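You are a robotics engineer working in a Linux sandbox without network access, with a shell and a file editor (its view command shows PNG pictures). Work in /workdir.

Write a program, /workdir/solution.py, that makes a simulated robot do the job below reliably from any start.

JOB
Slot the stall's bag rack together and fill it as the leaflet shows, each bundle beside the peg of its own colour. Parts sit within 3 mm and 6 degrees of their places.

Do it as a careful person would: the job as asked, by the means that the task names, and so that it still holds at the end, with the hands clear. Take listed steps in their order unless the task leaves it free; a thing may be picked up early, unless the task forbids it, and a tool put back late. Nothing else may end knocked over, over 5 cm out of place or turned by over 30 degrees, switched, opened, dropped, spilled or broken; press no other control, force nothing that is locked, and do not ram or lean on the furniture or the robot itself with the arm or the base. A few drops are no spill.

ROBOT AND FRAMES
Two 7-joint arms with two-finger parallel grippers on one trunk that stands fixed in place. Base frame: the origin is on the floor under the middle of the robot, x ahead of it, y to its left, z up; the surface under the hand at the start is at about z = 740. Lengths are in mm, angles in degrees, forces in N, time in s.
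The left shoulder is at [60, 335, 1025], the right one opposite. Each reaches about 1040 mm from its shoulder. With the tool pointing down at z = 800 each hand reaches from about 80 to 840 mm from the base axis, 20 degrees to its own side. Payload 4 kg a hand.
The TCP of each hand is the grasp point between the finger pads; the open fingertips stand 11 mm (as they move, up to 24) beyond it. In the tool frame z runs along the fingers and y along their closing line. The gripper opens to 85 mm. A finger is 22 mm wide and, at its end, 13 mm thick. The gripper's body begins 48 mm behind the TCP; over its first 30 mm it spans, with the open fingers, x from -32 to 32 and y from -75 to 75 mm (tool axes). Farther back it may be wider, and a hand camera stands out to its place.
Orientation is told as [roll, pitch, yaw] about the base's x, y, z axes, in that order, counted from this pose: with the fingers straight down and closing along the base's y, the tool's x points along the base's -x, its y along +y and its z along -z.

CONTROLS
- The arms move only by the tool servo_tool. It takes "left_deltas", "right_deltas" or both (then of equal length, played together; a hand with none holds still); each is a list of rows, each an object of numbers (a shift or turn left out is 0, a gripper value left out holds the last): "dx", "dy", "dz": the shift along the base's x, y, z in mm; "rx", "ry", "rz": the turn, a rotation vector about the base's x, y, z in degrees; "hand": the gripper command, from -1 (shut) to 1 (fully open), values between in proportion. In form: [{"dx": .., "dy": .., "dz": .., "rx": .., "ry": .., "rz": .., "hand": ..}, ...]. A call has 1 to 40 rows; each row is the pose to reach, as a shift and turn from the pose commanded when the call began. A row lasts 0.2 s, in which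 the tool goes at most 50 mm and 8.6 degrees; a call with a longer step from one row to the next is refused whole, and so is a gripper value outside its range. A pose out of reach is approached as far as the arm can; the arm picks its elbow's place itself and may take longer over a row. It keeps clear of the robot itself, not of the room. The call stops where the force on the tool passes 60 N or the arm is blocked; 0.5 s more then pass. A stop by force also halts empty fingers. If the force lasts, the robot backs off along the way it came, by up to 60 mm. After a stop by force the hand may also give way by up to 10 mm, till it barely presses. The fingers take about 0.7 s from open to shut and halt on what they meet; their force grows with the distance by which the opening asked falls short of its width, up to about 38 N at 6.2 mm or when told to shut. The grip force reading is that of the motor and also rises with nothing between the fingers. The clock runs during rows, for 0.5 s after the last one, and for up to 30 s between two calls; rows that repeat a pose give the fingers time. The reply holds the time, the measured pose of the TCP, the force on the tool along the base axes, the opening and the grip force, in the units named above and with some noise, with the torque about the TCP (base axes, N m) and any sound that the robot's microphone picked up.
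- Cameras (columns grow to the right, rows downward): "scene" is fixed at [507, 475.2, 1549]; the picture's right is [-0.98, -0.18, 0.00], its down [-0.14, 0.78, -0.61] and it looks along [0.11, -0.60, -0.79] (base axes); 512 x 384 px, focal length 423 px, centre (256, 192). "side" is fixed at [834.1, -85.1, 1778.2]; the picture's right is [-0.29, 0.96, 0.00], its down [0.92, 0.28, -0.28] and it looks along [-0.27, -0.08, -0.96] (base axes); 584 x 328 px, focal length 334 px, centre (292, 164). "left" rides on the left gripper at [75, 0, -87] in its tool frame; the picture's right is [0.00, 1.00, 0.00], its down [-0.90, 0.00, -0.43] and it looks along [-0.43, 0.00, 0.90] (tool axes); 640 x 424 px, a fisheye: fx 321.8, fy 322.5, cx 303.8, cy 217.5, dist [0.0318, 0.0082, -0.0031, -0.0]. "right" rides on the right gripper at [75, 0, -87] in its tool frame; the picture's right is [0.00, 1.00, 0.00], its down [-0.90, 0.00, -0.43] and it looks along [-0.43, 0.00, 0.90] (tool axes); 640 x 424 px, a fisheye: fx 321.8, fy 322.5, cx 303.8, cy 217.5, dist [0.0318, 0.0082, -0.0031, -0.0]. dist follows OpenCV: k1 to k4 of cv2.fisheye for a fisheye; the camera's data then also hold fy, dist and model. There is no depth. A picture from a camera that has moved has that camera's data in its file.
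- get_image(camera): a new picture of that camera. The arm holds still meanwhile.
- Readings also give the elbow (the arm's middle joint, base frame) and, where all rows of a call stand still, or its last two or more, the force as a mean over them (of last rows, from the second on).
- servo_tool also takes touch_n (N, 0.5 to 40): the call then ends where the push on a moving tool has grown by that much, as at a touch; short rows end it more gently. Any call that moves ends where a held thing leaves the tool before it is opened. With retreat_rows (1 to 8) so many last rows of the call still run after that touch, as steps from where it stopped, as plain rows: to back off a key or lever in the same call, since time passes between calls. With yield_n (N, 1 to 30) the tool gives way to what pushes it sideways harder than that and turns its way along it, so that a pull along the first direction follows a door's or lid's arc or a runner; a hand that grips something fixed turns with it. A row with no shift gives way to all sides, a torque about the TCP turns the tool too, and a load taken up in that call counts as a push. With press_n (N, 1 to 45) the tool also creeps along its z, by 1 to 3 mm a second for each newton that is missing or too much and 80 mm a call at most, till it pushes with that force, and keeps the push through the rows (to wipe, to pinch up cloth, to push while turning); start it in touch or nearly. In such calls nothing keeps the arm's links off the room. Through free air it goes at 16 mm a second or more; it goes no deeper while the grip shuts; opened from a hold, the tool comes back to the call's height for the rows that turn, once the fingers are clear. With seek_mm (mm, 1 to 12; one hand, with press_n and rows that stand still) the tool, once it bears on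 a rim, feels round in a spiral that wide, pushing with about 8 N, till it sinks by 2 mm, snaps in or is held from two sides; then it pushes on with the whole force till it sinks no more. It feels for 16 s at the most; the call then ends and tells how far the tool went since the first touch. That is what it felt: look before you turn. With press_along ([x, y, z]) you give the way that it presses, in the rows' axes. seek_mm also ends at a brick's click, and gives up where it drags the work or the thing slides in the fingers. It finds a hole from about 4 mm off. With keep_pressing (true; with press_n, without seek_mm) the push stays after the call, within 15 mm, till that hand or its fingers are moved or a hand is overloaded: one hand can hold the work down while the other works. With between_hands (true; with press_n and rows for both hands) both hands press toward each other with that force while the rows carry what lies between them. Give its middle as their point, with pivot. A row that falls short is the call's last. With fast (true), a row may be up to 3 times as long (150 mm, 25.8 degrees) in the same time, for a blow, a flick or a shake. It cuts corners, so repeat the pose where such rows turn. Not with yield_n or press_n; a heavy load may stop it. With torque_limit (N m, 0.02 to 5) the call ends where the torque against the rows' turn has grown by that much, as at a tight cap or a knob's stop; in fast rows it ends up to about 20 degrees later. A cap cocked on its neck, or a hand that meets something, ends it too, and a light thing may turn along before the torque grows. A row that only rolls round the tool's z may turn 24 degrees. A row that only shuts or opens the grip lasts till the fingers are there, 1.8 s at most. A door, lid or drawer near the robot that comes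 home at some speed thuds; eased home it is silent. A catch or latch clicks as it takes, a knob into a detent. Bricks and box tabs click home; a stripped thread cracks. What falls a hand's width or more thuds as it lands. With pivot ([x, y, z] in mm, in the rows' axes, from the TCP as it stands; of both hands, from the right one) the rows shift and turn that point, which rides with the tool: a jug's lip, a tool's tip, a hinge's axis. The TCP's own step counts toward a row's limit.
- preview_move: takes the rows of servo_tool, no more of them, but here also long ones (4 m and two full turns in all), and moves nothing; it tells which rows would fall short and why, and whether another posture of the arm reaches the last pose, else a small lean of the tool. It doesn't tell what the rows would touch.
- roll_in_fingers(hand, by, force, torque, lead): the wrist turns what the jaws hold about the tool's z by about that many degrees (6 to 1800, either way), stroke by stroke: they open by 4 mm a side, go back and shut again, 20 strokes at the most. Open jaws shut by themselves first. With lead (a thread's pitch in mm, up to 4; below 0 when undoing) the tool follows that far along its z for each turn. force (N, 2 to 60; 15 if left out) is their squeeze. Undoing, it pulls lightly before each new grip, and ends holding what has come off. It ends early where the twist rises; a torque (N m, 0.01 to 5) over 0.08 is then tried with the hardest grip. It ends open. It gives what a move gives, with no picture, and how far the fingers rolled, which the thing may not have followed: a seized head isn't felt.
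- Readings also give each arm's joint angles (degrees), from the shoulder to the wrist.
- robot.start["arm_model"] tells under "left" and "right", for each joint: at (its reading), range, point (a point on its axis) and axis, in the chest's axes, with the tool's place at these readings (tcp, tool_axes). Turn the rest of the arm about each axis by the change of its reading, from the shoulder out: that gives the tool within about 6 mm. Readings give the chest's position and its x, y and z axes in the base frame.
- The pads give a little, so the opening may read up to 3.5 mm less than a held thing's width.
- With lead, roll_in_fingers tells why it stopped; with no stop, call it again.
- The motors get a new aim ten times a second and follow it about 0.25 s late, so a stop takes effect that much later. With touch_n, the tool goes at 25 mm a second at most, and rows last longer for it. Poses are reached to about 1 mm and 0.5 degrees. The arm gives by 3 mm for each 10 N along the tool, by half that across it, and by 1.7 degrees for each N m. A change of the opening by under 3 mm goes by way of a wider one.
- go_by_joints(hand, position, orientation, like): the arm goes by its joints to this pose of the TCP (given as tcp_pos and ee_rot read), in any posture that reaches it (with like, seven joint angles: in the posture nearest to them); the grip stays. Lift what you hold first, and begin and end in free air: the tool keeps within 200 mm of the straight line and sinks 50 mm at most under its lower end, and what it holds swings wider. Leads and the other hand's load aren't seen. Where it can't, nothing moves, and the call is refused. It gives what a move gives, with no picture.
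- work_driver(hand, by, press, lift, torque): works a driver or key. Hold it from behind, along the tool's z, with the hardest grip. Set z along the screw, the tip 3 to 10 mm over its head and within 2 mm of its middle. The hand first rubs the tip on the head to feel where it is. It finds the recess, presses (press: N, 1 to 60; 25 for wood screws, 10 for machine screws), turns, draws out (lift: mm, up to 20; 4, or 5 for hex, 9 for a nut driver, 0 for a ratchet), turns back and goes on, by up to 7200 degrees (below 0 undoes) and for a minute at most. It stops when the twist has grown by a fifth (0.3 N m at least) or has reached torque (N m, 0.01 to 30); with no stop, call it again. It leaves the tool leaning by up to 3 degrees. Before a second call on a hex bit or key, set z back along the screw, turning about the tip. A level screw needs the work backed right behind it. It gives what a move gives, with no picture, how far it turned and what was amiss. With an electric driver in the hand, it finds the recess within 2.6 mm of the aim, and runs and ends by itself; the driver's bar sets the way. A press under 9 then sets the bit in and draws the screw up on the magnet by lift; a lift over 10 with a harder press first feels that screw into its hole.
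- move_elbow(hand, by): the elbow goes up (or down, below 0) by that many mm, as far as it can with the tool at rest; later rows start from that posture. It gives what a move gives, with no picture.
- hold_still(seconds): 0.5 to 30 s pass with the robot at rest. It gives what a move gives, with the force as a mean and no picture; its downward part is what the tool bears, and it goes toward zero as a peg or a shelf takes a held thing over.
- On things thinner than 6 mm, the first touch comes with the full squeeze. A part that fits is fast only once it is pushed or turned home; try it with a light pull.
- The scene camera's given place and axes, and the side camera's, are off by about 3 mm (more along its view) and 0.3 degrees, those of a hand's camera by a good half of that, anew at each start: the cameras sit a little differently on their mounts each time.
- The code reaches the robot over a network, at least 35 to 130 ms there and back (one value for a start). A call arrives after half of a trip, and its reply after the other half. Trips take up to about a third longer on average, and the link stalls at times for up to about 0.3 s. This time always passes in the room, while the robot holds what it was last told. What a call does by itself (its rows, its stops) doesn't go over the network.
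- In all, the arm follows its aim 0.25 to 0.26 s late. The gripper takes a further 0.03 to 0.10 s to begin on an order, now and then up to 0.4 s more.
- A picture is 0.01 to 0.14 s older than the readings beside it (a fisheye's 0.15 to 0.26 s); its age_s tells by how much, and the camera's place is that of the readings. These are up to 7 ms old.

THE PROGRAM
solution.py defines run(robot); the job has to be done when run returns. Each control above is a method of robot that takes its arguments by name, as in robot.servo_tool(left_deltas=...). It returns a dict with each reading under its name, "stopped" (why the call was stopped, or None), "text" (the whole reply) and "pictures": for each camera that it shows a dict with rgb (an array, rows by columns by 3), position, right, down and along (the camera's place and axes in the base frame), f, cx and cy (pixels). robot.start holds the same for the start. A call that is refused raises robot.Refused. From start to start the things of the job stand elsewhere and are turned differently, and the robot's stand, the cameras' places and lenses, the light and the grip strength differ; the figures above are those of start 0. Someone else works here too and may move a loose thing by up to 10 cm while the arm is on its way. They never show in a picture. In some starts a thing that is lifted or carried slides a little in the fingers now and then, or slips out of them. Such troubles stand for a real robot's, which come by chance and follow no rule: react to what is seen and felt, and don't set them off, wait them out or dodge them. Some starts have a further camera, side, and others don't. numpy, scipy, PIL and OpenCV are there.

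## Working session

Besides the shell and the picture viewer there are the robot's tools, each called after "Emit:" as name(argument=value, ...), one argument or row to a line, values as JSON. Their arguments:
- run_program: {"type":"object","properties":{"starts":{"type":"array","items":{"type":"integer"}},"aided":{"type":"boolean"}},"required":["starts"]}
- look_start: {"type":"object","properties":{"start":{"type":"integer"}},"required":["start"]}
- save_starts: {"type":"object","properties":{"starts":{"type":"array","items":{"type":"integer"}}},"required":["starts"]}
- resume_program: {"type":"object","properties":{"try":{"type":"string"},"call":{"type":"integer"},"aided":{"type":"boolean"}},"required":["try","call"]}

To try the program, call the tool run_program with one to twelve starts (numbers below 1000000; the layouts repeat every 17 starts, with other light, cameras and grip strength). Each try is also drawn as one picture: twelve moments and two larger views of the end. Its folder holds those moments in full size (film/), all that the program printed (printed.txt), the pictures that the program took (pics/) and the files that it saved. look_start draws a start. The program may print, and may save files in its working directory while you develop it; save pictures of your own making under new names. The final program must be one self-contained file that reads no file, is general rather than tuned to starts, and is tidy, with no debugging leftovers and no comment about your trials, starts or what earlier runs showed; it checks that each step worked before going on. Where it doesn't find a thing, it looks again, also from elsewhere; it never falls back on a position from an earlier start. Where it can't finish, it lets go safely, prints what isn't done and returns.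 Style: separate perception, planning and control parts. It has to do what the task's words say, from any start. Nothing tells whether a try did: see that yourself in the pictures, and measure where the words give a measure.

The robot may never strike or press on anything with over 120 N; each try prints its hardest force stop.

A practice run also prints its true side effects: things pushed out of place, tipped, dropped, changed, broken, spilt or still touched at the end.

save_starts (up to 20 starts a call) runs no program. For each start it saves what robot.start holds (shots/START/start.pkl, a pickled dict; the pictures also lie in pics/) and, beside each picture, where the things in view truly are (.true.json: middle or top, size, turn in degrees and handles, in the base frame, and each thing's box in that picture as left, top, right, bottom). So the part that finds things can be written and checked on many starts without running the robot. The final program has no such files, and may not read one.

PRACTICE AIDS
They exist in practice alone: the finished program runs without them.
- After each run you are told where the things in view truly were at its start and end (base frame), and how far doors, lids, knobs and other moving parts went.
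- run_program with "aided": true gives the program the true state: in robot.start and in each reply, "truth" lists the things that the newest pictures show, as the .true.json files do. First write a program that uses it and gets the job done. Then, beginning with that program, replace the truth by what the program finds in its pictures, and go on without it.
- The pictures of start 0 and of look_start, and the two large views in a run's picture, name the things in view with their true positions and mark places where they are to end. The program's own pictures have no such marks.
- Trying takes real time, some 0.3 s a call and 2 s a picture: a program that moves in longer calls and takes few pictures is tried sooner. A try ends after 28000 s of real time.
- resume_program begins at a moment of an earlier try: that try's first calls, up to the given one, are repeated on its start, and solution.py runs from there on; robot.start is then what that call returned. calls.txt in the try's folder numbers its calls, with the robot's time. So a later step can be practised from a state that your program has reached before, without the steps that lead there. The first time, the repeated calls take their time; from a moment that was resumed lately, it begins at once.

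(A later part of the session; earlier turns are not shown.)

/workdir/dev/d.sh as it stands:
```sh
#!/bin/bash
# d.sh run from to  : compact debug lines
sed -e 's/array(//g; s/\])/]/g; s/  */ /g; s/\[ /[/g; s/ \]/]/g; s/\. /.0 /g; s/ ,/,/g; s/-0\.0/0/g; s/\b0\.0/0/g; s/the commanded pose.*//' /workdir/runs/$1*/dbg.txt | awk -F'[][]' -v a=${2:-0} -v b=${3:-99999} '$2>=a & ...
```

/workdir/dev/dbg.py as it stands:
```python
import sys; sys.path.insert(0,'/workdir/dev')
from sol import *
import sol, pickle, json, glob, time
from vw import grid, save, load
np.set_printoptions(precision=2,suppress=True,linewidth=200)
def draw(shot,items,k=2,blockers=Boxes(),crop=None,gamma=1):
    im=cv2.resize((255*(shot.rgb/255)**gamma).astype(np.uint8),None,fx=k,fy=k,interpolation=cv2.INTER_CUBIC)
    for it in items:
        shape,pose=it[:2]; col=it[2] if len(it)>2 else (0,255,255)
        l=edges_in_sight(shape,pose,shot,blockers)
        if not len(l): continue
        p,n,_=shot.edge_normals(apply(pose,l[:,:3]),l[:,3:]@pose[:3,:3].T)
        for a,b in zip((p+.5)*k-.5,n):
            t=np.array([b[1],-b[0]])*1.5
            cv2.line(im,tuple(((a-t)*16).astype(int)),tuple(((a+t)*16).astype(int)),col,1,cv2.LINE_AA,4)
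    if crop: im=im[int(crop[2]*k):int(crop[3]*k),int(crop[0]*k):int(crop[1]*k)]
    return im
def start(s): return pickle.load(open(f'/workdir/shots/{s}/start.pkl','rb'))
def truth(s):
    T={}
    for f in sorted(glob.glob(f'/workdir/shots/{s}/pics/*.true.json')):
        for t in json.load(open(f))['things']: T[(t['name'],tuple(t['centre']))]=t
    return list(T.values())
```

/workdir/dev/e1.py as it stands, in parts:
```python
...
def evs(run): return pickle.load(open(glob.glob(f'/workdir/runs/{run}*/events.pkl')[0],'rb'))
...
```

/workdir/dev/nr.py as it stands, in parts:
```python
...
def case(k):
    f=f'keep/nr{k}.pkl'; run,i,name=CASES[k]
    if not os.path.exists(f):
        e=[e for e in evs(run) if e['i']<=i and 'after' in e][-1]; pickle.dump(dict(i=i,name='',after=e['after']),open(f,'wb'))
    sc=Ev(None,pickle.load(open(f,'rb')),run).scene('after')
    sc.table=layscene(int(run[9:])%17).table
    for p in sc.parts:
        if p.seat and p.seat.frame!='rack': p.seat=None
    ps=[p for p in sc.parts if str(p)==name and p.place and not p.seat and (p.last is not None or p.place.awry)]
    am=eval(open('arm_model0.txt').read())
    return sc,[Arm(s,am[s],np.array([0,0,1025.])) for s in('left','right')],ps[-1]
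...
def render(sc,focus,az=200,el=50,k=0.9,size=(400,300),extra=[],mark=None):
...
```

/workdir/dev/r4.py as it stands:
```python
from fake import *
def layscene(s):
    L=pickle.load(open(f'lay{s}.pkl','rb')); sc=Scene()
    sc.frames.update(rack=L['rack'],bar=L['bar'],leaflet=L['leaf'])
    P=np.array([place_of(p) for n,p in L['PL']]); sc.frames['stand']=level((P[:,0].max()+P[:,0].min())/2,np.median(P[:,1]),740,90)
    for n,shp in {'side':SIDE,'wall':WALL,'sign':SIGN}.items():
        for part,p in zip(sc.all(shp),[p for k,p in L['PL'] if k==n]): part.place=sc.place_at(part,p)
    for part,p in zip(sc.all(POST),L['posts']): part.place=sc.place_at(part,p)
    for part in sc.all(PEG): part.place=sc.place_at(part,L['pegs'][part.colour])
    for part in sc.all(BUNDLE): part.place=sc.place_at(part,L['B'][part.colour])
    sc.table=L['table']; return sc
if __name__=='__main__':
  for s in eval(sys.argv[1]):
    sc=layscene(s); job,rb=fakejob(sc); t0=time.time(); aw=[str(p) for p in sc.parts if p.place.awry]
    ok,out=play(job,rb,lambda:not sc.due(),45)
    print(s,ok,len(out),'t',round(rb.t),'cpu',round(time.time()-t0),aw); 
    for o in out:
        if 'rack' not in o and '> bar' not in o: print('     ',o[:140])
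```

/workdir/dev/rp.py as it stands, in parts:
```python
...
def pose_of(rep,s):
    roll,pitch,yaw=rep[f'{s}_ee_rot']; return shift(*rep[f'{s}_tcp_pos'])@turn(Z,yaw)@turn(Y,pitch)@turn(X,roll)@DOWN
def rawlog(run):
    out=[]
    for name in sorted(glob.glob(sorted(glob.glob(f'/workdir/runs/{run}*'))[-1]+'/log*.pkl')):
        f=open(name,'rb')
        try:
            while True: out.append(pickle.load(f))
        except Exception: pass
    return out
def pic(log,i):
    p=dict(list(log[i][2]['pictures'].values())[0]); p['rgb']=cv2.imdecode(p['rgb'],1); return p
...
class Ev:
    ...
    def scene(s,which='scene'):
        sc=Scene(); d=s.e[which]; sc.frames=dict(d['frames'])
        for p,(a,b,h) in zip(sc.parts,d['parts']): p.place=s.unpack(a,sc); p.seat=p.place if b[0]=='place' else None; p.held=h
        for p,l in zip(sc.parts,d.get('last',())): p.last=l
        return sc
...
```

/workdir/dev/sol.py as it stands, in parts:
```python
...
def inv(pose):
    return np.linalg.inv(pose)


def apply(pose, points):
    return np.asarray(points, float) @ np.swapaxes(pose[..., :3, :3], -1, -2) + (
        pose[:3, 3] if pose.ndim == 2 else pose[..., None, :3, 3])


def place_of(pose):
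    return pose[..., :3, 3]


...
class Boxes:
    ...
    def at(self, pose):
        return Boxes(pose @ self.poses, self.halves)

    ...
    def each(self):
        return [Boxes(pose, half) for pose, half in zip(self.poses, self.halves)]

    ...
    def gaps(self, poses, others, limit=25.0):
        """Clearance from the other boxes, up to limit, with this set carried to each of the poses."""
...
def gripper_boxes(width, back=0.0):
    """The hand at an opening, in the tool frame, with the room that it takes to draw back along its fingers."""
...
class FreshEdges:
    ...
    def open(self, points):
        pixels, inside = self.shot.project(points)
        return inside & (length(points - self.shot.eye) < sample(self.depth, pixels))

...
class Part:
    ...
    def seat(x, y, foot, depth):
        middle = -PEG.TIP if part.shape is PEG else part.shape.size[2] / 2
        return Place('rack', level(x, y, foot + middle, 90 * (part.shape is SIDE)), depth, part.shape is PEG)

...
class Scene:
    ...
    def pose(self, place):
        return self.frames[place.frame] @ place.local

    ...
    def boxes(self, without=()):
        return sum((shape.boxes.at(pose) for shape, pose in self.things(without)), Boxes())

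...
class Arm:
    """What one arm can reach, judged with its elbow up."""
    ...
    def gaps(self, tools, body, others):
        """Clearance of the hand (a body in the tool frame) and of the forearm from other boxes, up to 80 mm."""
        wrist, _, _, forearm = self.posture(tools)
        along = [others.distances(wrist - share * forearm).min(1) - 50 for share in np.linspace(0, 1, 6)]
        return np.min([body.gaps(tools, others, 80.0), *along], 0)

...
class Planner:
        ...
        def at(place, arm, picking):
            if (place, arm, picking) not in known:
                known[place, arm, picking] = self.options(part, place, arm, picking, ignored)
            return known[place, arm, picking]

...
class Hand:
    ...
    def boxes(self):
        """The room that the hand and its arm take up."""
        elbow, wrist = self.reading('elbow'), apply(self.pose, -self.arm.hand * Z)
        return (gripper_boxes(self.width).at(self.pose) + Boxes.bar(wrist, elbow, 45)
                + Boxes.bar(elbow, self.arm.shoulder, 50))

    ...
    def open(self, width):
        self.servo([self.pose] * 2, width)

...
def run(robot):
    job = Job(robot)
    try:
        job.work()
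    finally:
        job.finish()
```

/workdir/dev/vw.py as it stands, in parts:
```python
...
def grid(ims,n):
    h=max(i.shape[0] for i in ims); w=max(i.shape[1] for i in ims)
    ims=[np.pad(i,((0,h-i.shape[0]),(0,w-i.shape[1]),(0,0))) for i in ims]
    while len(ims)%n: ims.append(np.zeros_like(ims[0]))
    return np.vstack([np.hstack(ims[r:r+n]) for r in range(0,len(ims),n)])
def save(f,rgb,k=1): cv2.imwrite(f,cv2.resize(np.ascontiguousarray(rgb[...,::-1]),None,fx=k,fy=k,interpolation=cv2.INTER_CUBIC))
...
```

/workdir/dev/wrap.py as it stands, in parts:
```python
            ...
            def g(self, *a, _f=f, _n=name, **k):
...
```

```bash
cd /workdir/dev; cat jb.py e1.py rp.py r1.py | head -120; cat ../src/20_shapes.py | sed -n 1,200p
```

```text
from rp import *
class Still:
    class Refused(Exception): pass
    def __init__(s,start): s.start=start
def jobat(run,i):
    """job with hands as read at call i and the scene of the last event before it"""
    evs=[e for e in events(run) if e.i<=i]; log=evs[0].log
    job=Job(Still(log[0][2])); sc=evs[-1].scene('after') if 'after' in evs[-1].e else evs[-1].scene()
    job.scene=sc; job.observer=Observer(sc); job.planner=Planner(sc,[job.left.arm,job.right.arm])
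    k=max(j for j in range(i+1) if log[j][0]!='get_image')
    for h in job.hands: h.readings=log[k][2]; h.pose=h.measured()
    try: sc.table=pickle.load(open(f'lay{int(run.split("start")[1])%17}.pkl','rb'))['table']
    except Exception: pass
    for e in evs[::-1]:
        if e.name in('examine','in_hand') and sc.parts[e.e['args'][0][1]].held:
            tool,grip=e.e['args'][1][1],e.e['args'][2][1]; p=sc.parts[e.e['args'][0][1]]
            h=min([h for h in job.hands if h.width<75] or job.hands,key=lambda h:distance(h.pose,tool)); h.part,h.grip,h.span=p,grip,h.width; break
    return job,log
def why(job,hand,goal,opening=None):
    arm,start,other=hand.arm,hand.pose,hand.other; body=hand.body(opening); obstacles=job.scene.obstacles(); oa=other.boxes()+other.load().at(other.pose)
    ends=np.array([start,goal]); ce,apart=body.gaps(ends,obstacles),min(40.0,arm.gaps(ends[:1],body,oa)[0]-5); reach=length(body.corners()[:,:2]).max()
    print('clear ends',ce,'apart',apart,'goal gap',arm.gaps(ends[1:],body,oa),'margins',arm.margin(ends),'spin',hand.spin)
    for height in np.arange(min(start[2,3],goal[2,3]),1140,45.0):
        a,b=(shift(z=max(height-e[2,3],0))@e for e in ends); across=arm.between(a,b,np.linspace(0,1,41),hand.spin)
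        path=np.concatenate([arm.pulled_in(l) for l in (line(start,a,8),across,line(b,goal,8))]); needed=np.full(len(path),24.0)
        for e,c in zip(ends,ce): needed=np.minimum(needed,c-1+0.4*(length(place_of(path-e)[:,:2])+reach*length(path[:,:3,0]-e[:3,0])))
        s=body.gaps(path,obstacles)-needed; m=arm.margin(path[8:-8],strict=False); g=arm.gaps(path,body,oa)
        print(round(height),'slack %.0f@%d margin %.0f@%d gap %.0f@%d'%(s.min(),s.argmin(),m.min(),m.argmin()+8,g.min(),g.argmin()))
from rp import *
import sys
def evs(run): return pickle.load(open(glob.glob(f'/workdir/runs/{run}*/events.pkl')[0],'rb'))
if __name__=='__main__':
    ev=evs(sys.argv[1]); k=int(sys.argv[2]); last=None
    for e in ev:
        if int(sys.argv[3])<=e['i']<=int(sys.argv[4]) and 'after' in e:
            p=e['after']['parts'][k][0]
            s=None
            if p[0]=='place':
                d=p[1]; P=e['after']['frames'][d['frame']]@d['local']; s=(d['frame'],place_of(d['local']).round().tolist(),place_of(P).round().tolist(),P[:3,2].round(2).tolist(),round(d['depth']))
            if s!=last: print(e['i'],e['name'],s); last=s
from dbg import *
def loadlog(run):
    f=sorted(glob.glob(f'/workdir/runs/{run}*/log.pkl'))[-1] if not run.startswith('/') else run
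    log=pickle.load(open(f,'rb'))
    for _,_,rep in log:
        for p in (rep.get('pictures') or {}).values(): p['rgb']=cv2.imdecode(p['rgb'],1)
    return log
class End(Exception): pass
class Replay:
    class Refused(Exception): pass
    def __init__(s,log,stop=None,strict=True): s.log=log; s.start=log[0][2]; s.i=0; s.stop=stop or len(log)-1; s.strict=strict
    def __getattr__(s,name):
        def call(**kw):
            if s.i>=s.stop: raise End
            s.i+=1; n,k,rep=s.log[s.i]
            if n!=name or set(k)!=set(kw) or (name=='get_image' and k!=kw): raise End(f'diverged at {s.i}: {n} {list(k)} vs {name} {list(kw)}')
            return rep
        return call
def replay(run,stop=None,quiet=True):
    """job state just before call stop+1"""
    import builtins
    r=Replay(loadlog(run),stop); job=Job(r)
    sol.print=(lambda *a,**k:None) if quiet else (lambda *a,**k:builtins.print('[%d]'%r.i,*a))
    try: job.do()
    except End as e:
        if e.args: print(e)
    except Setback as e: print('Setback',e)
    sol.print=builtins.print
    return job,r
def calls(run,stop=None):
    """replay and collect every match_part call: (index, part, pose, shots, slack, blockers, span, match, kind, truth)"""
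    import builtins,inspect
    r=Replay(loadlog(run),stop); job=Job(r); out=[]; orig=Observer.match_part
    def mp(self,part,pose,shots,slack,blockers,span=0.0):
        m=orig(self,part,pose,shots,slack,blockers,span)
        tr=[t for k in (r.i-1,r.i) for t in (r.log[k][2].get('truth') or [])] if r.log[r.i-1][0]=='get_image' else r.log[r.i][2].get('truth')
        out.append(dict(i=r.i,part=copy.copy(part),pose=pose,shots=shots,slack=slack,blockers=blockers,span=span,match=m,kind=inspect.stack()[1].function,truth=tr,look=self.scene.lookalikes(part) if part.shape is PEG else None,hands={h.side:h.pose for h in (job.left,job.right)},rack=self.scene.frames['rack']))
        return m
    Observer.match_part=mp; sol.print=lambda *a,**k:None
    try: job.do()
    except (End,Setback) as e: print('end',r.i,e)
    Observer.match_part=orig; sol.print=builtins.print
    for c in out:
        c['shape']=c['part'].shape.name; c['colour']=c['part'].colour; del c['part']
    return out
SHAPES={s.name:s for s in (SIDE,WALL,SIGN,POST,BUNDLE,PEG)}
def show(c,poses=None,half=110,k=2,gamma=.8):
    ims=[]; shp=SHAPES[c['shape']]
    poses=poses or [c['match'].pose if c['match'] else c['pose']]
    for sh in c['shots']:
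        u,v=sh.project(place_of(poses[0]))[0]; H,W=sh.rgb.shape[:2]; u=np.clip(u,half,W-half); v=np.clip(v,half,H-half)
        im=draw(sh,[(shp,p,col) for p,col in zip(poses,((0,255,255),(255,0,255)))],k=k,blockers=c['blockers'],crop=(u-half,u+half,v-half,v+half),gamma=gamma)
        im=cv2.resize(im,(int(2*half*k),)*2); cv2.putText(im,f"{c['i']} {c['kind']}",(5,18),0,.6,(255,255,0),2); ims.append(im)
    return ims
NAMES={'side':'slotted side','wall':'cross wall','sign':'stall sign','post':'sign post','peg':'marker peg','bundle':'bag bundle'}
def dataset(*runs):
    for run in runs:
        for c in pickle.load(open(f'/tmp/set_{run}.pkl','rb')):
            c['run']=run; c['get']=lambda c=c:[Shot(s['pic'],s['boxes'],s['pose']) for s in c['shots']]
            ts=[t for t in c['truth'] or [] if NAMES[c['shape']] in t['name'] and (c['shape'] not in('peg','bundle') or c['colour'] in t['name'])]
            c['t']=min(ts,key=lambda t:length(t['centre']-place_of(c['pose'])),default=None)
            yield c
def terr(c,pose):
    t=c['t']
    if t is None or pose is None: return None
    ctr=apply(pose,[0,0,-7]) if c['shape']=='peg' else place_of(pose)
    return np.r_[(ctr-t['centre'])@pose[:3,:3],angle(pose[:3,2],Z)-t['tilt']]
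def fmt(v): return '-' if v is None else '['+' '.join('%.1f'%x for x in v)+']'
def pose_of(rep,s):
    roll,pitch,yaw=rep[f'{s}_ee_rot']; return shift(*rep[f'{s}_tcp_pos'])@turn(Z,yaw)@turn(Y,pitch)@turn(X,roll)@DOWN
def rawlog(run):
    out=[]
    for name in sorted(glob.glob(sorted(glob.glob(f'/workdir/runs/{run}*'))[-1]+'/log*.pkl')):
        f=open(name,'rb')
        try:
            while True: out.append(pickle.load(f))
        except Exception: pass
    return out
def pic(log,i):
    p=dict(list(log[i][2]['pictures'].values())[0]); p['rgb']=cv2.imdecode(p['rgb'],1); return p

# ======================================================================================================
# The kit and the gripper
# ======================================================================================================

def segment(a, b, spacing=8.0):
    """Samples along a straight edge: rows of a point and the edge's direction."""
    a, b = np.asarray(a, float), np.asarray(b, float)
    count = max(2, int(round(length(b - a) / spacing)))
    inset = min(0.35, 2.0 / length(b - a))
    along = np.linspace(inset, 1 - inset, count)[:, None]
    return np.hstack([a + along * (b - a), np.tile(unit(b - a), (count, 1))])


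def loop(corners, spacing=8.0):
    return np.vstack([segment(a, b, spacing) for a, b in zip(corners, np.roll(corners, -1, 0))])


def rectangle(x0, x1, y0, y1, z, spacing=8.0):
    return loop([(x0, y0, z), (x1, y0, z), (x1, y1, z), (x0, y1, z)], spacing)


def circle(x, y, z, radius, count=10):
    a = np.arange(count) * 2 * np.pi / count
    return np.c_[x + radius * np.cos(a), y + radius * np.sin(a), z + 0 * a, -np.sin(a), np.cos(a), 0 * a]


def prism(outline, thickness, spacing=8.0):
    """The edges of an outline in the x-z plane that is extruded along y."""
    half = thickness / 2
    faces = [loop([(x, y, z) for x, z in outline], spacing) for y in (-half, half)]
    return np.vstack(faces + [segment((x, -half, z), (x, half, z), 1.5 + thickness / 12) for x, z in outline])


def notched(width, height, slots=(), slot_width=6.4, depth=0.0):
    """A plate's outline with slots cut from its top edge (depth > 0) or its bottom edge (depth < 0)."""
    w, h = width / 2, height / 2 * (-1 if depth < 0 else 1)
    outline = [(w, h), (w, -h), (-w, -h), (-w, h)]
    for x in slots:
        x0, x1 = x - slot_width / 2, x + slot_width / 2
        outline += [(x0, h), (x0, h - depth), (x1, h - depth), (x1, h)]
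    return outline


class Shape:
    """A thing's model: the boxes that it fills and the edges that it shows."""

    def __init__(self, name, boxes, lines):
        self.name, self.boxes, self.lines = name, boxes, lines
        corners = boxes.corners()
        self.size = corners.max(0) - corners.min(0)
        self.flips = [np.eye(4), turn(X, 180)]        # the ways round in which it fills the same box

    def edges(self, eye):
        """The edge samples that the thing itself leaves in sight of an eye, given in its own frame."""
        return self.lines[~self.boxes.grown(-0.4).hide(eye, self.lines[:, :3])]


def assembly(members):
    """Shapes, each given with its pose, as one shape."""
    lines = [np.c_[apply(pose, shape.lines[:, :3]), shape.lines[:, 3:] @ pose[:3, :3].T] for shape, pose in members]
    return Shape('assembly', sum((shape.boxes.at(pose) for shape, pose in members), Boxes()), np.vstack(lines))


class PegShape(Shape):
    """A round head on a stem; the origin is the middle of the head and the stem points along -z."""
    RADIUS, HALF, STEM_RADIUS, TIP = 9.5, 10.0, 4.0, -24.0

    def __init__(self):
        boxes = Boxes.spanning((-8.5, 8.5, -8.5, 8.5, -self.HALF, self.HALF), (-4, 4, -4, 4, self.TIP, -self.HALF))
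        super().__init__('peg', boxes, np.zeros((0, 6)))
        self.size = np.array([19.0, 19.0, 34.0])

    def edges(self, eye):
        head = self.outline(eye, self.RADIUS, -self.HALF, self.HALF, 1.0)
        stem = self.outline(eye, self.STEM_RADIUS, self.TIP, -self.HALF, 0.5)
        ray = eye - stem[:, :3]
        sight = stem[:, None, :3] + np.linspace(1, 30, 20)[:, None] * unit(ray)[:, None]
        hidden = ((length(sight[..., :2]) < self.RADIUS + 0.5) & (abs(sight[..., 2]) < self.HALF)).any(1)
        return np.vstack([head, stem[~hidden & (stem[:, 2] < -self.HALF - 1)]])

    @staticmethod
    def outline(eye, radius, low, high, bevel):
        toward = np.arctan2(eye[1], eye[0])
        spread = np.arccos(min(1.0, radius / max(length(eye[:2]), 1e-6)))
        rows = []
        for z, outward in ((low, -1), (high, 1)):
            rim = circle(0, 0, z - outward * bevel * 0.4, radius - bevel * 0.4, int(radius * 3))
            facing = rim[:, :2] @ eye[:2] > radius ** 2
            rows.append(rim[facing != ((eye[2] - z) * outward > 0)])
        if spread > 0.3:
            for a in (toward - spread, toward + spread):
                x, y = radius * np.cos(a), radius * np.sin(a)
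                rows.append(segment((x, y, low), (x, y, high), 3.0))
        return np.vstack(rows)


def plate(name, width, thickness, height, **slots):
    boxes = Boxes([np.eye(4)], [(width / 2, thickness / 2, height / 2)])
    return Shape(name, boxes, prism(notched(width, height, **slots), thickness))


COLOURS = ('red', 'green', 'purple', 'orange')        # from the sign's end to the front, as on the leaflet
# Paints, by hue, least saturation and how far brightness makes up for saturation (see tones_of).
PAINTS = {'red': (10, 0.45, 0), 'green': (-147, 0.3, 0), 'purple': (68, 0.33, 0), 'orange': (-54, 0.54, 0.7),
          'teal': (172, 0.22, 0), 'wood': (-52, 0.13, 0)}
WALL_Y = (96.0, 48.0, 0.0, -48.0, -96.0)
BAY_Y = (72.0, 24.0, -24.0, -72.0)
GROOVE_X, PEG_X, POST_X, POST_Y = 88.5, 122.0, 60.0, 132.0
BASE_HEIGHT, BAR_HEIGHT, SOCKET_DEPTH = 22.0, 20.0, 14.0
POST_SLOT, SIGN_NOTCH, BAND = 26.0, 12.0, 13.0
TABLE, STAND_FLOOR = 740.0, 6.0
WORKSPACE = (180, 980, -700, 560)
BAR_HOLES = (-130.0, -78.0, -26.0, 26.0)
BAR_POSTS = (78.0, 130.0)
STAND_SLOTS = np.arange(-140.0, 141.0, 40.0)

SIDE = plate('side', 228, 6, 68, slots=WALL_Y[::-1], slot_width=7.0, depth=27.0)
WALL = plate('wall', 208, 6, 64, slots=(-GROOVE_X, GROOVE_X), depth=-27.0)
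SIGN = plate('sign', 200, 4, 70, slots=(-POST_X, POST_X), slot_width=16.4, depth=-SIGN_NOTCH)
SIGN.lines = np.vstack([SIGN.lines] + [                                # its printed panels
    loop([(-94.5, y, -19.6), (94.5, y, -19.6), (94.5, y, 29.5), (-94.5, y, 29.5)], 12.0) for y in (-2, 2)])
POST = plate('post', 16, 16, 140, slots=(0,), slot_width=4.4, depth=POST_SLOT)
POST.lines = POST.lines[:, [1, 0, 2, 4, 3, 5]]                         # its slot runs along x, as the sign does
POST.flips = [flip @ turn(Z, degrees) for flip in POST.flips for degrees in (0, 90)]
BUNDLE = plate('bundle', 163, 34, 103)
BUNDLE.lines = np.vstack([BUNDLE.lines] + [                            # its band
    segment((x, y, z), end, spacing) for x in (-BAND, BAND) for y, z in ((-17, 51.5), (17, -51.5))
    for end, spacing in (((x, -y, z), 3.0), ((x, y, -z), 10.0))])
PEG = PegShape()

# The rack's frame lies on the base's top face, midway between the grooves: x toward the pegs, y toward the sign.
BASE_OUTLINE = (-107.75, 138.25, -126.0, 152.0)
BASE = Shape('base', Boxes.spanning((*BASE_OUTLINE, -BASE_HEIGHT, 0)), np.vstack(
    [rectangle(*BASE_OUTLINE, 0, 16.0)]
    + [rectangle(x - 3.2, x + 3.2, -114.2, 114.2, 0, 10.0) for x in (-GROOVE_X, GROOVE_X)]
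    + [rectangle(x - 8.2, x + 8.2, POST_Y - 8.2, POST_Y + 8.2, 0, 4.0) for x in (-POST_X, POST_X)]
    + [circle(PEG_X, y, 0, 4.2) for y in BAY_Y]))
# The bar in which the pegs and posts are kept; its frame lies on its top face with x toward the posts.
BAR = Shape('bar', Boxes.spanning((-154, 154, -20, 20, -BAR_HEIGHT, 0)), np.vstack(
    [rectangle(-154, 154, -20, 20, z, 14.0) for z in (0, -BAR_HEIGHT)] + [circle(x, 0, 0, 4.2) for x in BAR_HOLES]
    + [segment((x, -18, z), (x, 18, z), 2.5) for x in (-154, 154) for z in (0, -BAR_HEIGHT)]))

# The plates' stand; its frame lies on the table, with x along the plates.
STAND_COMBS = ((-48, -28), (28, 48))
STAND = Shape('stand', Boxes.spanning((-79.5, 79.5, -157.5, 157.5, 0, STAND_FLOOR),
                                      *((*comb, -157.5, 157.5, STAND_FLOOR, 22) for comb in STAND_COMBS)), np.vstack(
    [rectangle(-79.5, 79.5, -157.5, 157.5, STAND_FLOOR, 12.0)]
    + [rectangle(*comb, y + 4, y + 36, 22) for comb in STAND_COMBS for y in STAND_SLOTS[:-1]]))
# The leaflet's board; its frame lies midway on its foot, with z up the board and x out of its back.
LEAFLET = Shape('leaflet', Boxes.spanning((0, 4, -210, 210, 0, 300)),
                loop([(0, -210, 0), (0, 210, 0), (0, 210, 300), (0, -210, 300)], 14.0))
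LEAFLET_LEAN = 30.0

# The table; its frame lies on its near edge, with x across the top.
TOP = Shape('table', Boxes.spanning((0, 1500, -1500, 1500, -TABLE, 0)), segment((0, -450, 0), (0, 450, 0), 10.0))

# The edges of the open finger pads in the tool frame, by which a hand's camera is located on its mount.
PADS = Shape('pads', Boxes.spanning((0, 1, 0, 1, -301, -300)), np.vstack([
    segment(np.multiply(a, (1, side, 1)), np.multiply(b, (1, side, 1)), spacing)
    for side in (-1, 1) for a, b, spacing in (
        ((11, 42.9, -24), (11, 42.9, 8), 3), ((11, 49.6, -24), (11, 49.6, 8), 3),
        ((11, 42.9, 10.2), (11, 49.6, 10.2), 1.2), ((11, 42.9, -26.7), (11, 49.6, -26.7), 1.2),
        ((9, 42.6, 10.2), (-8, 42.6, 10.2), 2), ((-10.1, 42.6, -22), (-10.1, 42.6, 6), 3))]))
CAMERA_MOUNT = shift(75, 0, -87) @ turn(Y, -25.5) @ turn(Z, 90)
PAD_DEPTH = 14.0                                      # how far beyond the TCP the pads bear on a held part
DOWN = turn(Y, 180)                                   # the tool's axes with the fingers straight down


def finger_reach(width):
    """How far the fingertips stand beyond the TCP at an opening."""
    return float(np.interp(width, (0, 20, 35, 47, 65, 85), (24.0, 23.6, 22.5, 21.0, 17.3, 11.0)))


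def sliding_freedoms(grip):
    """Which of a held part's six freedoms the pads leave open, given its pose in the tool frame."""
    closing = abs(grip[1, :3]) > 0.7
    return np.r_[~closing, closing]


def gripper_boxes(width, back=0.0):
    """The hand at an opening, in the tool frame, with the room that it takes to draw back along its fingers."""
    y, tip = width / 2, finger_reach(width)
    pairs = [(-11, 11, y, y + 13, tip - 45, tip),                      # finger
             (-13, 13, y + 3, y + 32, tip - 57, tip - 43),             # its lever
             (-13, 13, y + 25, y + 35, tip - 57, tip - 27),            # the lever's heel
             (-19.5, 19.5, min(y + 3, 6), y + 17, -60, tip - 45),      # inner link
             (-15, 15, 57, 75, -95, -36),                              # outer link
             (-30, 30, 20, 40, -100, -62)]
    mirrored = [(x0, x1, -y1, -y0, z0, z1) for x0, x1, y0, y1, z0, z1 in pairs]
    spans = [*pairs, *mirrored,
             (-30, 30, -24, 24, -100, -49),                            # palm
             (-15, 15, -57, 57, -95, -72),
             (-38, 38, -38, 38, -310, -100),                           # wrist
             (-54, -29, -17, 17, -122, -82),
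             (38, 99, -16, 16, -128, -90),                             # camera
             (63, 90, -16, 16, -90, -83),
             (35, 82, -46, 46, -180, -128)]
    return Boxes.spanning(*(np.array(spans) - (0, 0, 0, 0, back, 0)))
```

View /workdir/runs/018_start60/film.png

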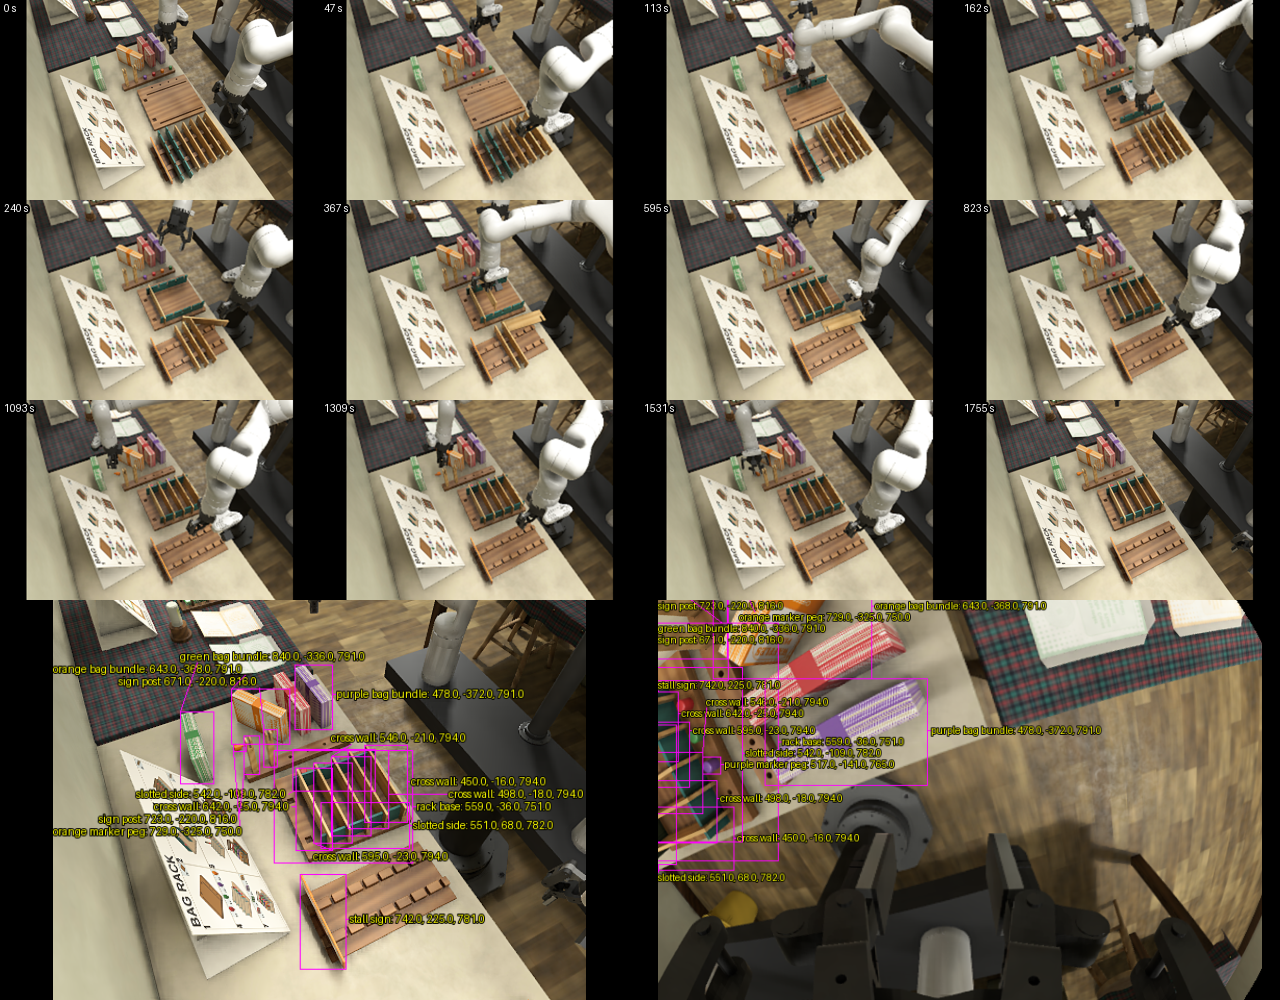

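```bash
cd /workdir/dev; W=190 ./d.sh 018_start73 370 770 | grep -v "confirm \(post\|sign\|.* bundle\)\|register\|change\|in hand\|missing" | head -90
```

```text
[372] confirm green peg (0.95, 39, [-1.2, 1.2, -0.1, 0, 0, 0.])
[375] confirm green peg (0.83, 46, [0.6, 0.4, -0.2, 0, 0, 0.])
[378] width 18.9
[390] short -1.9 [-1.1 0.6 -1.9]
[392] home True [-0.3 0.4 -1.2 0.1 -0.3 0.2]
[397] verify green peg 0.94 51 [0 0.5 -1.2 -0.2 -0.1 0.]
[397] MOVE purple peg right pick ('rack', [122.0, -24.0, 10.0], 0) pad [0 0 5.] [0.2 0 -1.] 7 t 971.1
[401] confirm purple peg (1.0, 22, [-0.4, -1.4, 0, 0, 0, -0.])
[404] confirm purple peg (1.0, 26, [1.7, 0.1, 0.1, 0, 0, -0.])
[407] width 18.7
[411] DROPPED purple peg row 1
[411] LOST purple peg width 0 at [410.0 -114.0 901.]
[411] Setback: the purple peg slipped out
[434] confirm red peg None
[434] confirm orange peg None
[434] MOVE orange peg right pick ('table', [600.0, -400.0, 750.0], 0) pad [2.0 0 0.] [-1.0 0 -0.] 11 t 1053.2
[436] confirm orange peg (0.85, 48, [0.1, 0.9, -0.9, -5.7, 0, -0.])
[439] confirm orange peg (0.81, 47, [0.1, 0.2, 0.4, -0.8, -0.1, -0.])
[442] width 18.7
[457] short -0.5 [-1.0 1.0 -0.5]
[459] home True [-0.7 1.0 -1.2 -0.1 -0.1 0.1]
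[463] verify orange peg 0.75 105 [-2.4 0.2 0.5 -0.5 -0.3 0.]
[463] MOVE orange peg right pick ('rack', [-60.0, 132.0, 10.0], 0) pad [6.0 0 6.] [-0.7 0 -0.7] 19 t 1124.0
[465] confirm orange peg (0.82, 49, [-0.2, -0.3, 0, -1.2, 0.1, 0.])
[468] confirm orange peg (1.0, 36, [-0.2, 1.0, 0.2, 1.2, 0.1, 0.])
[471] width 18.8
[484] short 0.5 [-1.4 -0.2 0.5]
[486] home True [-1.0 -1.0 0 0 0.1 -0.2]
[490] verify orange peg 0.98 46 [-1.0 -1.0 -0.7 0.4 -0.2 0.]
[490] MOVE orange peg right pick ('rack', [122.0, -72.0, 10.0], 0) pad [-4.0 0 4.] [0.1 0 -1.] 8 t 1180.2
[493] confirm orange peg (1.0, 36, [0.4, 0.4, 0, 0, 0, -0.])
[496] confirm orange peg (0.97, 39, [0.1, 0.1, 0, 0, 0, 0.])
[499] width 18.8
[513] short 14.1 [-1.0 -1.4 14.1]
[514] servo right [-1.2 0.6 15.5 -0.2 -0.3 -0.] [-0.5 -0.5 0.7] stopped in row 3 (right hand): it sank and bears again, or is held from two sides; the com
[514] sought -1.3 [-1.6 0.6 -1.3]
[514] short -1.3 [-1.6 0.6 -1.3]
[516] home True [0.7 0.9 -0.9 0.1 -0.3 0.]
[521] verify orange peg 0.93 40 [0.7 0.4 -1.5 0 0 0.]
[521] MOVE purple peg right None pad [-23.0 2.0 -6.] [1.0 0.2 0.2] 26 t 1241.4
[524] confirm purple peg (0.89, 47, [0, 1.0, -0.8, -5.7, -0.3, -0.])
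[527] sounded [0.2 0.6 3.4 0 -0.2 -0.] 1.0
[529] servo right [-0.1 3.1 -6.5 -0.3 -0.1 -0.] [-0.5 -1.0 10.1] 
[529] pressing [-0.5 -1.0 10.1]
[530] shoved [-15.0 -5.0 -3.] [-33.0 -10.0 0.] True [-0.6 -0.4 0.6]
[532] Setback: the purple peg had to be slid along
[556] confirm red peg (0.66, 281, [0.1, 0.1, -0.1, 4.3, -0.1, -0.])
[556] MOVE purple peg left None pad [-20.0 4.0 -7.] [1.0 0 0.] 26 t 1324.5
[560] confirm purple peg (0.66, 47, [0.1, -0.9, -2.7, 0.6, 0, 0.])
[563] sounded [0.5 0.3 2.1 0 -0.1 0.1] 1.0
[565] servo left [-0.1 -0.3 -5.9 0.1 0.5 -0.1] [1.0 1.9 11.] 
[565] pressing [1.0 1.9 11.]
[566] shoved [-30.0 -3.0 -7.] [-30.0 -4.0 0.] True [0.1 0.2 0.8]
[568] Setback: the purple peg had to be slid along
[592] confirm red peg (0.75, 273, [0.1, -0.9, -0.1, -1.7, -0.3, -0.])
[592] MOVE red peg right pick None pad [-8.0 -3.0 -4.] [1.0 0.2 -0.2] 136 t 1419.2
[594] confirm red peg (0.88, 50, [0.2, 0.3, -0.2, 1.8, 0, 0.])
[596] sounded [2.1 -0.1 -28.8 -0.2 0.2 0.3] 2.5
[598] Setback: the fingers met something on their way to the red peg
[623] confirm red peg (0.75, 254, [0.1, 0.2, 0, -0.5, 0.2, 0.])
[623] confirm purple peg (0.62, 268, [0, -0.1, -0.1, 2.9, 0.1, -0.])
[623] MOVE red peg right pick None pad [-9.0 -3.0 -4.] [1.0 0.2 -0.2] 139 t 1495.4
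[625] confirm red peg (0.92, 48, [0.2, -0.4, -0.4, -0.7, 0, -0.])
[627] sounded [-1.2 -0.7 -29.4 0 -0.3 0.2] 2.5
[629] Setback: the fingers met something on their way to the red peg
[636] unwound left [-15.1 12.6 5.5 95.1 -1.3 72.4 0.9] None
[652] unwound right [-16.0 12.7 4.5 95.1 -1.1 72.3 0.9] None
[660] confirm red peg (0.62, 276, [0.2, 0.8, 1.1, 0.6, 0, 0.])
[660] confirm purple peg (0.65, 341, [0.7, -0.3, -0.4, -2.2, 0, 0.])
[660] MOVE red peg right pick None pad [-9.0 -3.0 -4.] [1.0 0.2 -0.2] 154 t 1596.5
[662] confirm red peg (0.9, 48, [0.1, -1.1, -1.5, -0.6, -0.1, -0.])
[664] sounded [-0.9 2.2 -32.3 0.1 -0.1 0.2] 2.5
[666] Setback: the fingers met something on their way to the red peg
[691] confirm red peg (0.68, 291, [-0.6, 0.3, 1.6, -0.1, 0.1, 0.])
[691] confirm purple peg (0.95, 591, [-0.8, -0.5, 0.7, -1.1, 0.3, 0.])
[691] MOVE red peg right pick None pad [-8.0 -3.0 -4.] [1.0 0.2 -0.2] 154 t 1671.3
[693] confirm red peg (0.91, 47, [0.2, -1.1, -1.0, 0.1, 0, 0.])
[695] sounded [1.3 -0.4 -30.8 0 0 0.] 2.5
[697] Setback: the fingers met something on their way to the red peg
[722] confirm red peg (0.7, 267, [0.1, 1.1, 0.8, 0.5, 0.1, -0.])
[722] confirm purple peg (0.56, 298, [0.5, 0.9, -0.5, 1.6, -0.2, 0.])
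[722] MOVE red peg right pick None pad [-9.0 -3.0 -4.] [1.0 0.2 -0.2] 156 t 1746.2
[724] confirm red peg (0.92, 48, [0.2, -1.7, -1.3, -0.4, 0.1, -0.])
[726] sounded [0.1 -1.3 -29.4 -0.1 0.2 0.2] 2.5
[728] Setback: the fingers met something on their way to the red peg
[753] confirm red peg (0.68, 278, [-0.5, 1.7, 1.1, -1.4, 0, -0.])
[753] confirm purple peg (0.75, 355, [-0.2, -0.1, -1.2, -1.1, 0.1, 0.])
[753] MOVE red peg right pick None pad [-8.0 -3.0 -4.] [1.0 0.2 -0.2] 158 t 1820.7
[755] confirm red peg (0.9, 50, [0.2, -0.1, 0.2, 1.2, 0.1, 0.])
[757] sounded [0.4 2.4 -31.6 0.1 0.2 -0.2] 2.5
```

```bash
cd /workdir/dev; cat > sc.py <<'E'
from nr import *
from rp import *
def scn(run,i):
    e=[e for e in evs(run) if e['i']<=i and 'after' in e][-1]
    sc=Ev(None,e,run).scene('after'); sc.table=layscene(int(run.split('start')[1])%17).table
    for p in sc.parts:
        if p.seat and p.seat.frame!='rack': p.seat=None
    am=eval(open('arm_model0.txt').read())
    return sc,[Arm(s,am[s],np.array([0,0,1025.])) for s in('left','right')]
def part(sc,name,k=-1):
    return [p for p in sc.parts if str(p)==name and not p.seat][k]
def pics(run,idx,k=1,gamma=.8):
    log=rawlog(run); out=[]
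    for i in idx:
        im=np.uint8(255*(pic(log,i)['rgb']/255.)**gamma); im=cv2.resize(im,None,fx=k,fy=k); cv2.putText(im,str(i),(5,20),0,.7,(255,255,0),2); out.append(im)
    return out
E
cat > t9.py <<'E'
from sc import *
sc,arms=scn('018_start73',594); p=part(sc,'red peg'); P=sc.pose(p.place); print(place_of(P),P[:3,2],apply(inv(sc.frames['rack']),place_of(P)))
log=rawlog('018_start73'); T=pose_of(log[596][2],'right'); print(T.round(2), log[596][2]['stopped'], log[596][2]['right_width'], log[596][2]['right_elbow'])
ims=pics('018_start73',[594])+[render(sc,place_of(P),az=az,k=1.8,el=30,size=(640,424),mark=p,extra=[(gripper_boxes(log[596][2]['right_width']).at(T),(90,90,255))]) for az in (180,270,0)]
save('../v/a.png',grid(ims,2))
E
python3 t9.py
```

```text
[ 437.64 -132.27  749.1 ] [0.8  0.6  0.01] [166.39  25.62 -11.07]
[[   0.04    0.97   -0.26  447.2 ]
 [   1.     -0.04    0.01 -135.5 ]
 [   0.     -0.26   -0.97  798.9 ]
 [   0.      0.      0.      1.  ]] stopped in row 11 (right hand): the force on the tool changed by as much as was asked; the commanded pose now lies on the row's line, as far along as the tool got 43.8 [328.4, -216.9, 1332.1]
```

View /workdir/v/a.png

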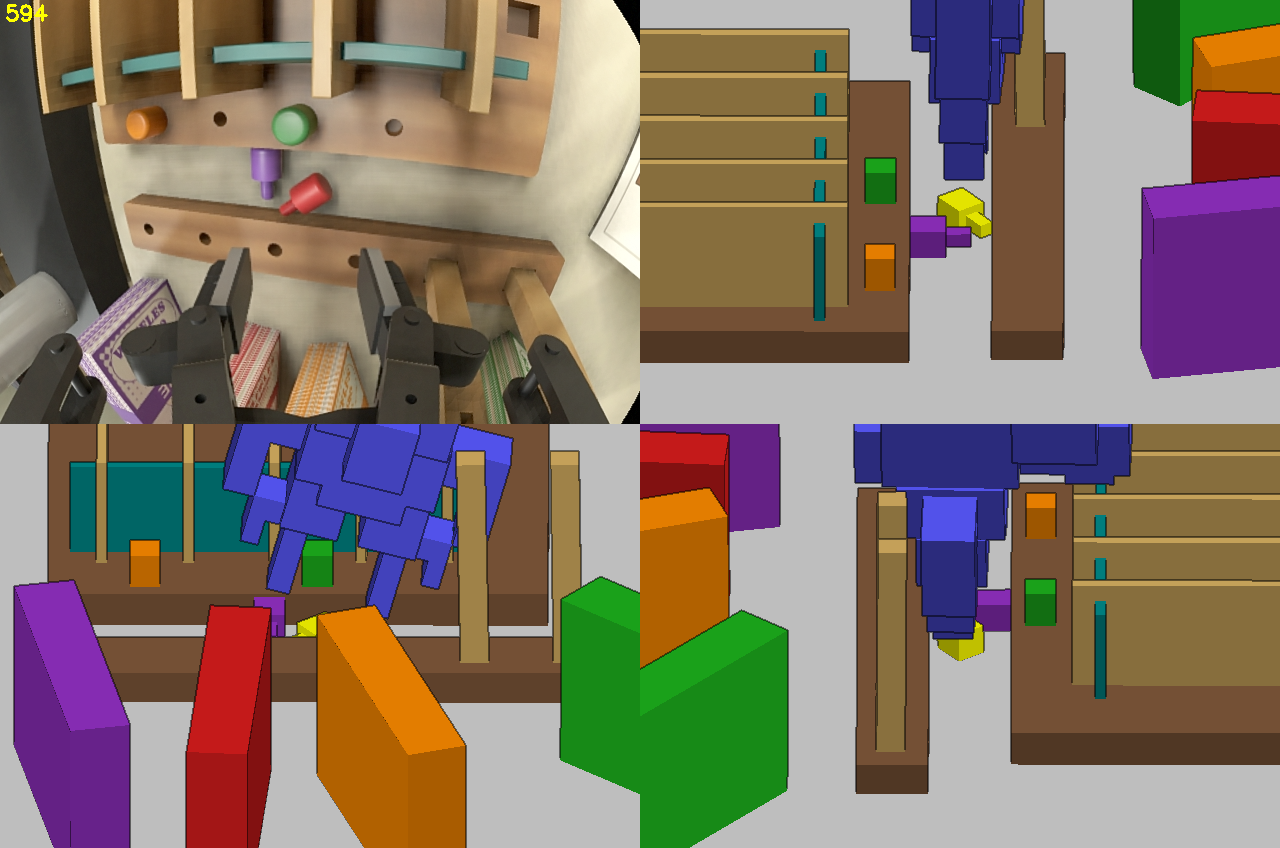

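```bash
cd /workdir/dev; cat > t9.py <<'E'
from sc import *
log=rawlog('018_start73')
for i in (596,627,664,695,726,757):
    sc,arms=scn('018_start73',i); p=part(sc,'red peg'); T=pose_of(log[i][2],'right'); g=gripper_boxes(log[i][2]['right_width'])
    res=[]
    for q in sc.parts:
        if q.place:
            for k,b in enumerate(g.each()):
                d=b.gaps(T[None],q.shape.boxes.at(sc.pose(q.place)))[0]
                if d<6: res.append((round(d,1),str(q),k,apply(inv(T),apply(sc.pose(q.place),70*Z)).round().tolist()))
    print(i,sorted(res)[:3],log[i][2]['right_wrist_force'],log[i][2]['right_ft_torque'])
E
python3 t9.py;  W=190 ./d.sh 018_start78 500 1130 | grep -v "confirm \(post\|sign\|.* bundle\)\|register\|change\|in hand\|missing\|servo" | cut -c1-150| head -70
```

```text
596 [(np.float64(2.4), 'post', 5, [-32.0, 50.0, -103.0]), (np.float64(4.4), 'post', 14, [-32.0, 50.0, -103.0])] [-0.2, 0.6, 0.5] [0.02, -0.03, 0.02]
627 [(np.float64(1.5), 'post', 5, [-32.0, 49.0, -102.0]), (np.float64(3.5), 'post', 14, [-32.0, 49.0, -102.0])] [-1.0, 0.0, 0.1] [0.02, 0.01, 0.03]
664 [(np.float64(-1.3), 'post', 5, [-30.0, 46.0, -99.0]), (np.float64(3.4), 'post', 14, [-30.0, 46.0, -99.0])] [-0.3, 0.7, -0.6] [0.03, 0.02, 0.04]
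695 [(np.float64(0.7), 'post', 5, [-32.0, 48.0, -100.0]), (np.float64(2.9), 'post', 14, [-32.0, 48.0, -100.0])] [0.4, 0.0, 0.6] [-0.03, -0.03, 0.02]
726 [(np.float64(1.6), 'post', 5, [-30.0, 49.0, -102.0]), (np.float64(3.6), 'post', 14, [-30.0, 49.0, -102.0])] [-0.1, 0.8, 0.7] [-0.02, -0.02, -0.05]
757 [(np.float64(-1.7), 'post', 5, [-31.0, 46.0, -100.0]), (np.float64(2.2), 'post', 14, [-31.0, 46.0, -100.0])] [0.3, 0.1, 0.3] [0.0, 0.0, -0.02]
[505] short 12.2 [1.0 -0.2 12.2]
[506] sought -0.9 [-1.8 0 -0.9]
[506] short -0.9 [-1.8 0 -0.9]
[508] home True [0.3 0.7 -1.1 -0.2 -0.2 0.6]
[513] verify green peg 0.98 50 [0.4 0.4 -1.3 -0.4 0.1 0.]
[513] MOVE purple peg right pick ('rack', [122.0, -24.0, 10.0], 0) pad [0 0 5.] [0.2 0 -1.] 4 t 1062.3
[515] confirm purple peg (1.0, 37, [0.9, -0.1, 0, 0, 0, 0.])
[518] confirm purple peg (1.0, 40, [0.2, 0.8, -0.2, 0, 0, 0.])
[521] width 18.7
[533] short -1.2 [0.4 -0.5 -1.2]
[535] home True [0 0.1 -1.2 0 -0.2 0.]
[540] verify purple peg 0.98 50 [-0.3 0.7 -0.9 0.2 0 -0.]
[540] MOVE red peg right pick ('rack', [122.0, 72.0, 10.0], 0) pad [0 0 5.] [0.2 0 -1.] 4 t 1109.0
[543] confirm red peg (1.0, 37, [-1.3, 0.3, -0.1, 0, 0, 0.])
[546] confirm red peg (0.88, 40, [-0.8, -0.5, -0.2, 0, 0, 0.])
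[549] width 18.8
[552] DROPPED red peg row 24
[552] LOST red peg width 0 at [593.0 -96.0 879.]
[552] Setback: the red peg slipped out
[575] confirm orange peg (0.9, 216, [0, -0.1, 0.2, 0, 0, 0.])
[575] FORCED SHOVE red peg push True
[575] MOVE red peg right None pad [-9.0 -8.0 29.] [1.0 0 -0.] 13 t 1179.8
[578] confirm red peg (0.88, 49, [0.1, -1.4, -0.6, 0.8, -0.3, 0.])
[581] sounded [0.6 -0.7 3.7 0.1 -0.1 0.2] 1.0
[583] shoved [-44.0 -4.0 -2.] [-44.0 -3.0 0.] False [0.8 -0.7 -1.2]
[585] Setback: the red peg had to be slid along
[609] confirm orange peg (0.87, 291, [-0.4, 0.4, 0.5, 0, 0, 0.])
[609] MOVE orange peg right pick ('rack', [122.0, -72.0, 10.0], 0) pad [0 0 5.] [0.2 0 -1.] 4 t 1262.5
[611] confirm orange peg (0.97, 37, [0.4, -0.1, 0, 0, 0, 0.])
[614] confirm orange peg (0.9, 39, [0.1, -0.5, -0.1, 0, 0, 0.])
[617] width 19.3
[628] short -0.8 [1.2 -0.4 -0.8]
[630] home True [0.5 -0.1 -1.1 -0.1 -0.1 0.1]
[635] verify orange peg 0.93 41 [0.1 0.3 -0.9 0.4 0.1 0.]
[635] MOVE red peg right pick None pad [-3.0 0 -7.] [1.0 0 0.] 109 t 1314.1
[638] confirm red peg (0.89, 47, [0.1, -0.7, -1.0, 0.9, 0, -0.])
[641] sounded [-0.6 0.3 4.5 0 0.2 -0.1] 2.5
[643] width 34.5
[649] Setback: the red peg had to be laid down
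[673] MOVE red peg right pick None pad [-3.0 -1.0 -1.] [1.0 0 0.] 114 t 1403.9
[675] confirm red peg (0.66, 53, [0.1, -1.0, 0.3, 1.3, -0.1, 0.])
[678] sounded [0.1 -0.3 4.2 -0.1 0 0.2] 2.0
[680] width 24.6
[686] Setback: the red peg had to be laid down
[710] MOVE red peg right pick None pad [-8.0 0 -0.] [1.0 0 0.] 117 t 1493.0
[712] confirm red peg (0.69, 54, [0.1, -0.2, 1.6, -0.4, -0.1, -0.])
[715] sounded [-0.4 0.8 4.6 0 0 0.1] 0.8
[717] width 18.7
[723] Setback: the red peg had to be laid down
[747] MOVE red peg right pick None pad [-3.0 0 0.] [1.0 0 -0.] 120 t 1583.2
[749] confirm red peg (0.63, 54, [0.1, -0.3, -0.2, -1.3, 0, -0.])
[752] sounded [-2.9 -1.1 2.5 0.2 -0.2 0.3] 0.8
[754] width 18.8
[760] Setback: the red peg had to be laid down
[784] MOVE red peg right pick None pad [-8.0 -1.0 1.] [1.0 0.2 -0.1] 124 t 1673.1
[786] confirm red peg (0.67, 51, [0.1, 0.5, -0.2, 1.9, -0.1, 0.])
[789] sounded [1.8 0.9 2.8 0.1 0.3 0.] 1.5
[791] width 18.8
[797] Setback: the red peg had to be laid down
[821] MOVE red peg right pick None pad [-8.0 0 -0.] [1.0 0 0.] 127 t 1762.8
[823] confirm red peg (0.69, 54, [0.2, 1.3, -0.1, -2.4, -0.1, -0.])
[826] sounded [-0.9 1.0 2.6 0.1 -0.1 0.1] 0.8
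[828] width 19.0
[834] Setback: the red peg had to be laid down
[858] MOVE red peg right pick None pad [-8.0 -2.0 -7.] [1.0 0.3 -0.] 129 t 1854.6
[860] confirm red peg (0.94, 47, [0, 2.2, 1.4, -0.3, 0.1, 0.])
[863] sounded [0.4 -0.8 6.7 0 0.2 -0.] 2.5
[865] width 34.2
[871] Setback: the red peg had to be laid down
[895] MOVE green bundle right pick ('table', [720.0, -400.0, 792.0], 0) pad [0 0 32.] [0 0 -1.] 0 t 1946.7
```

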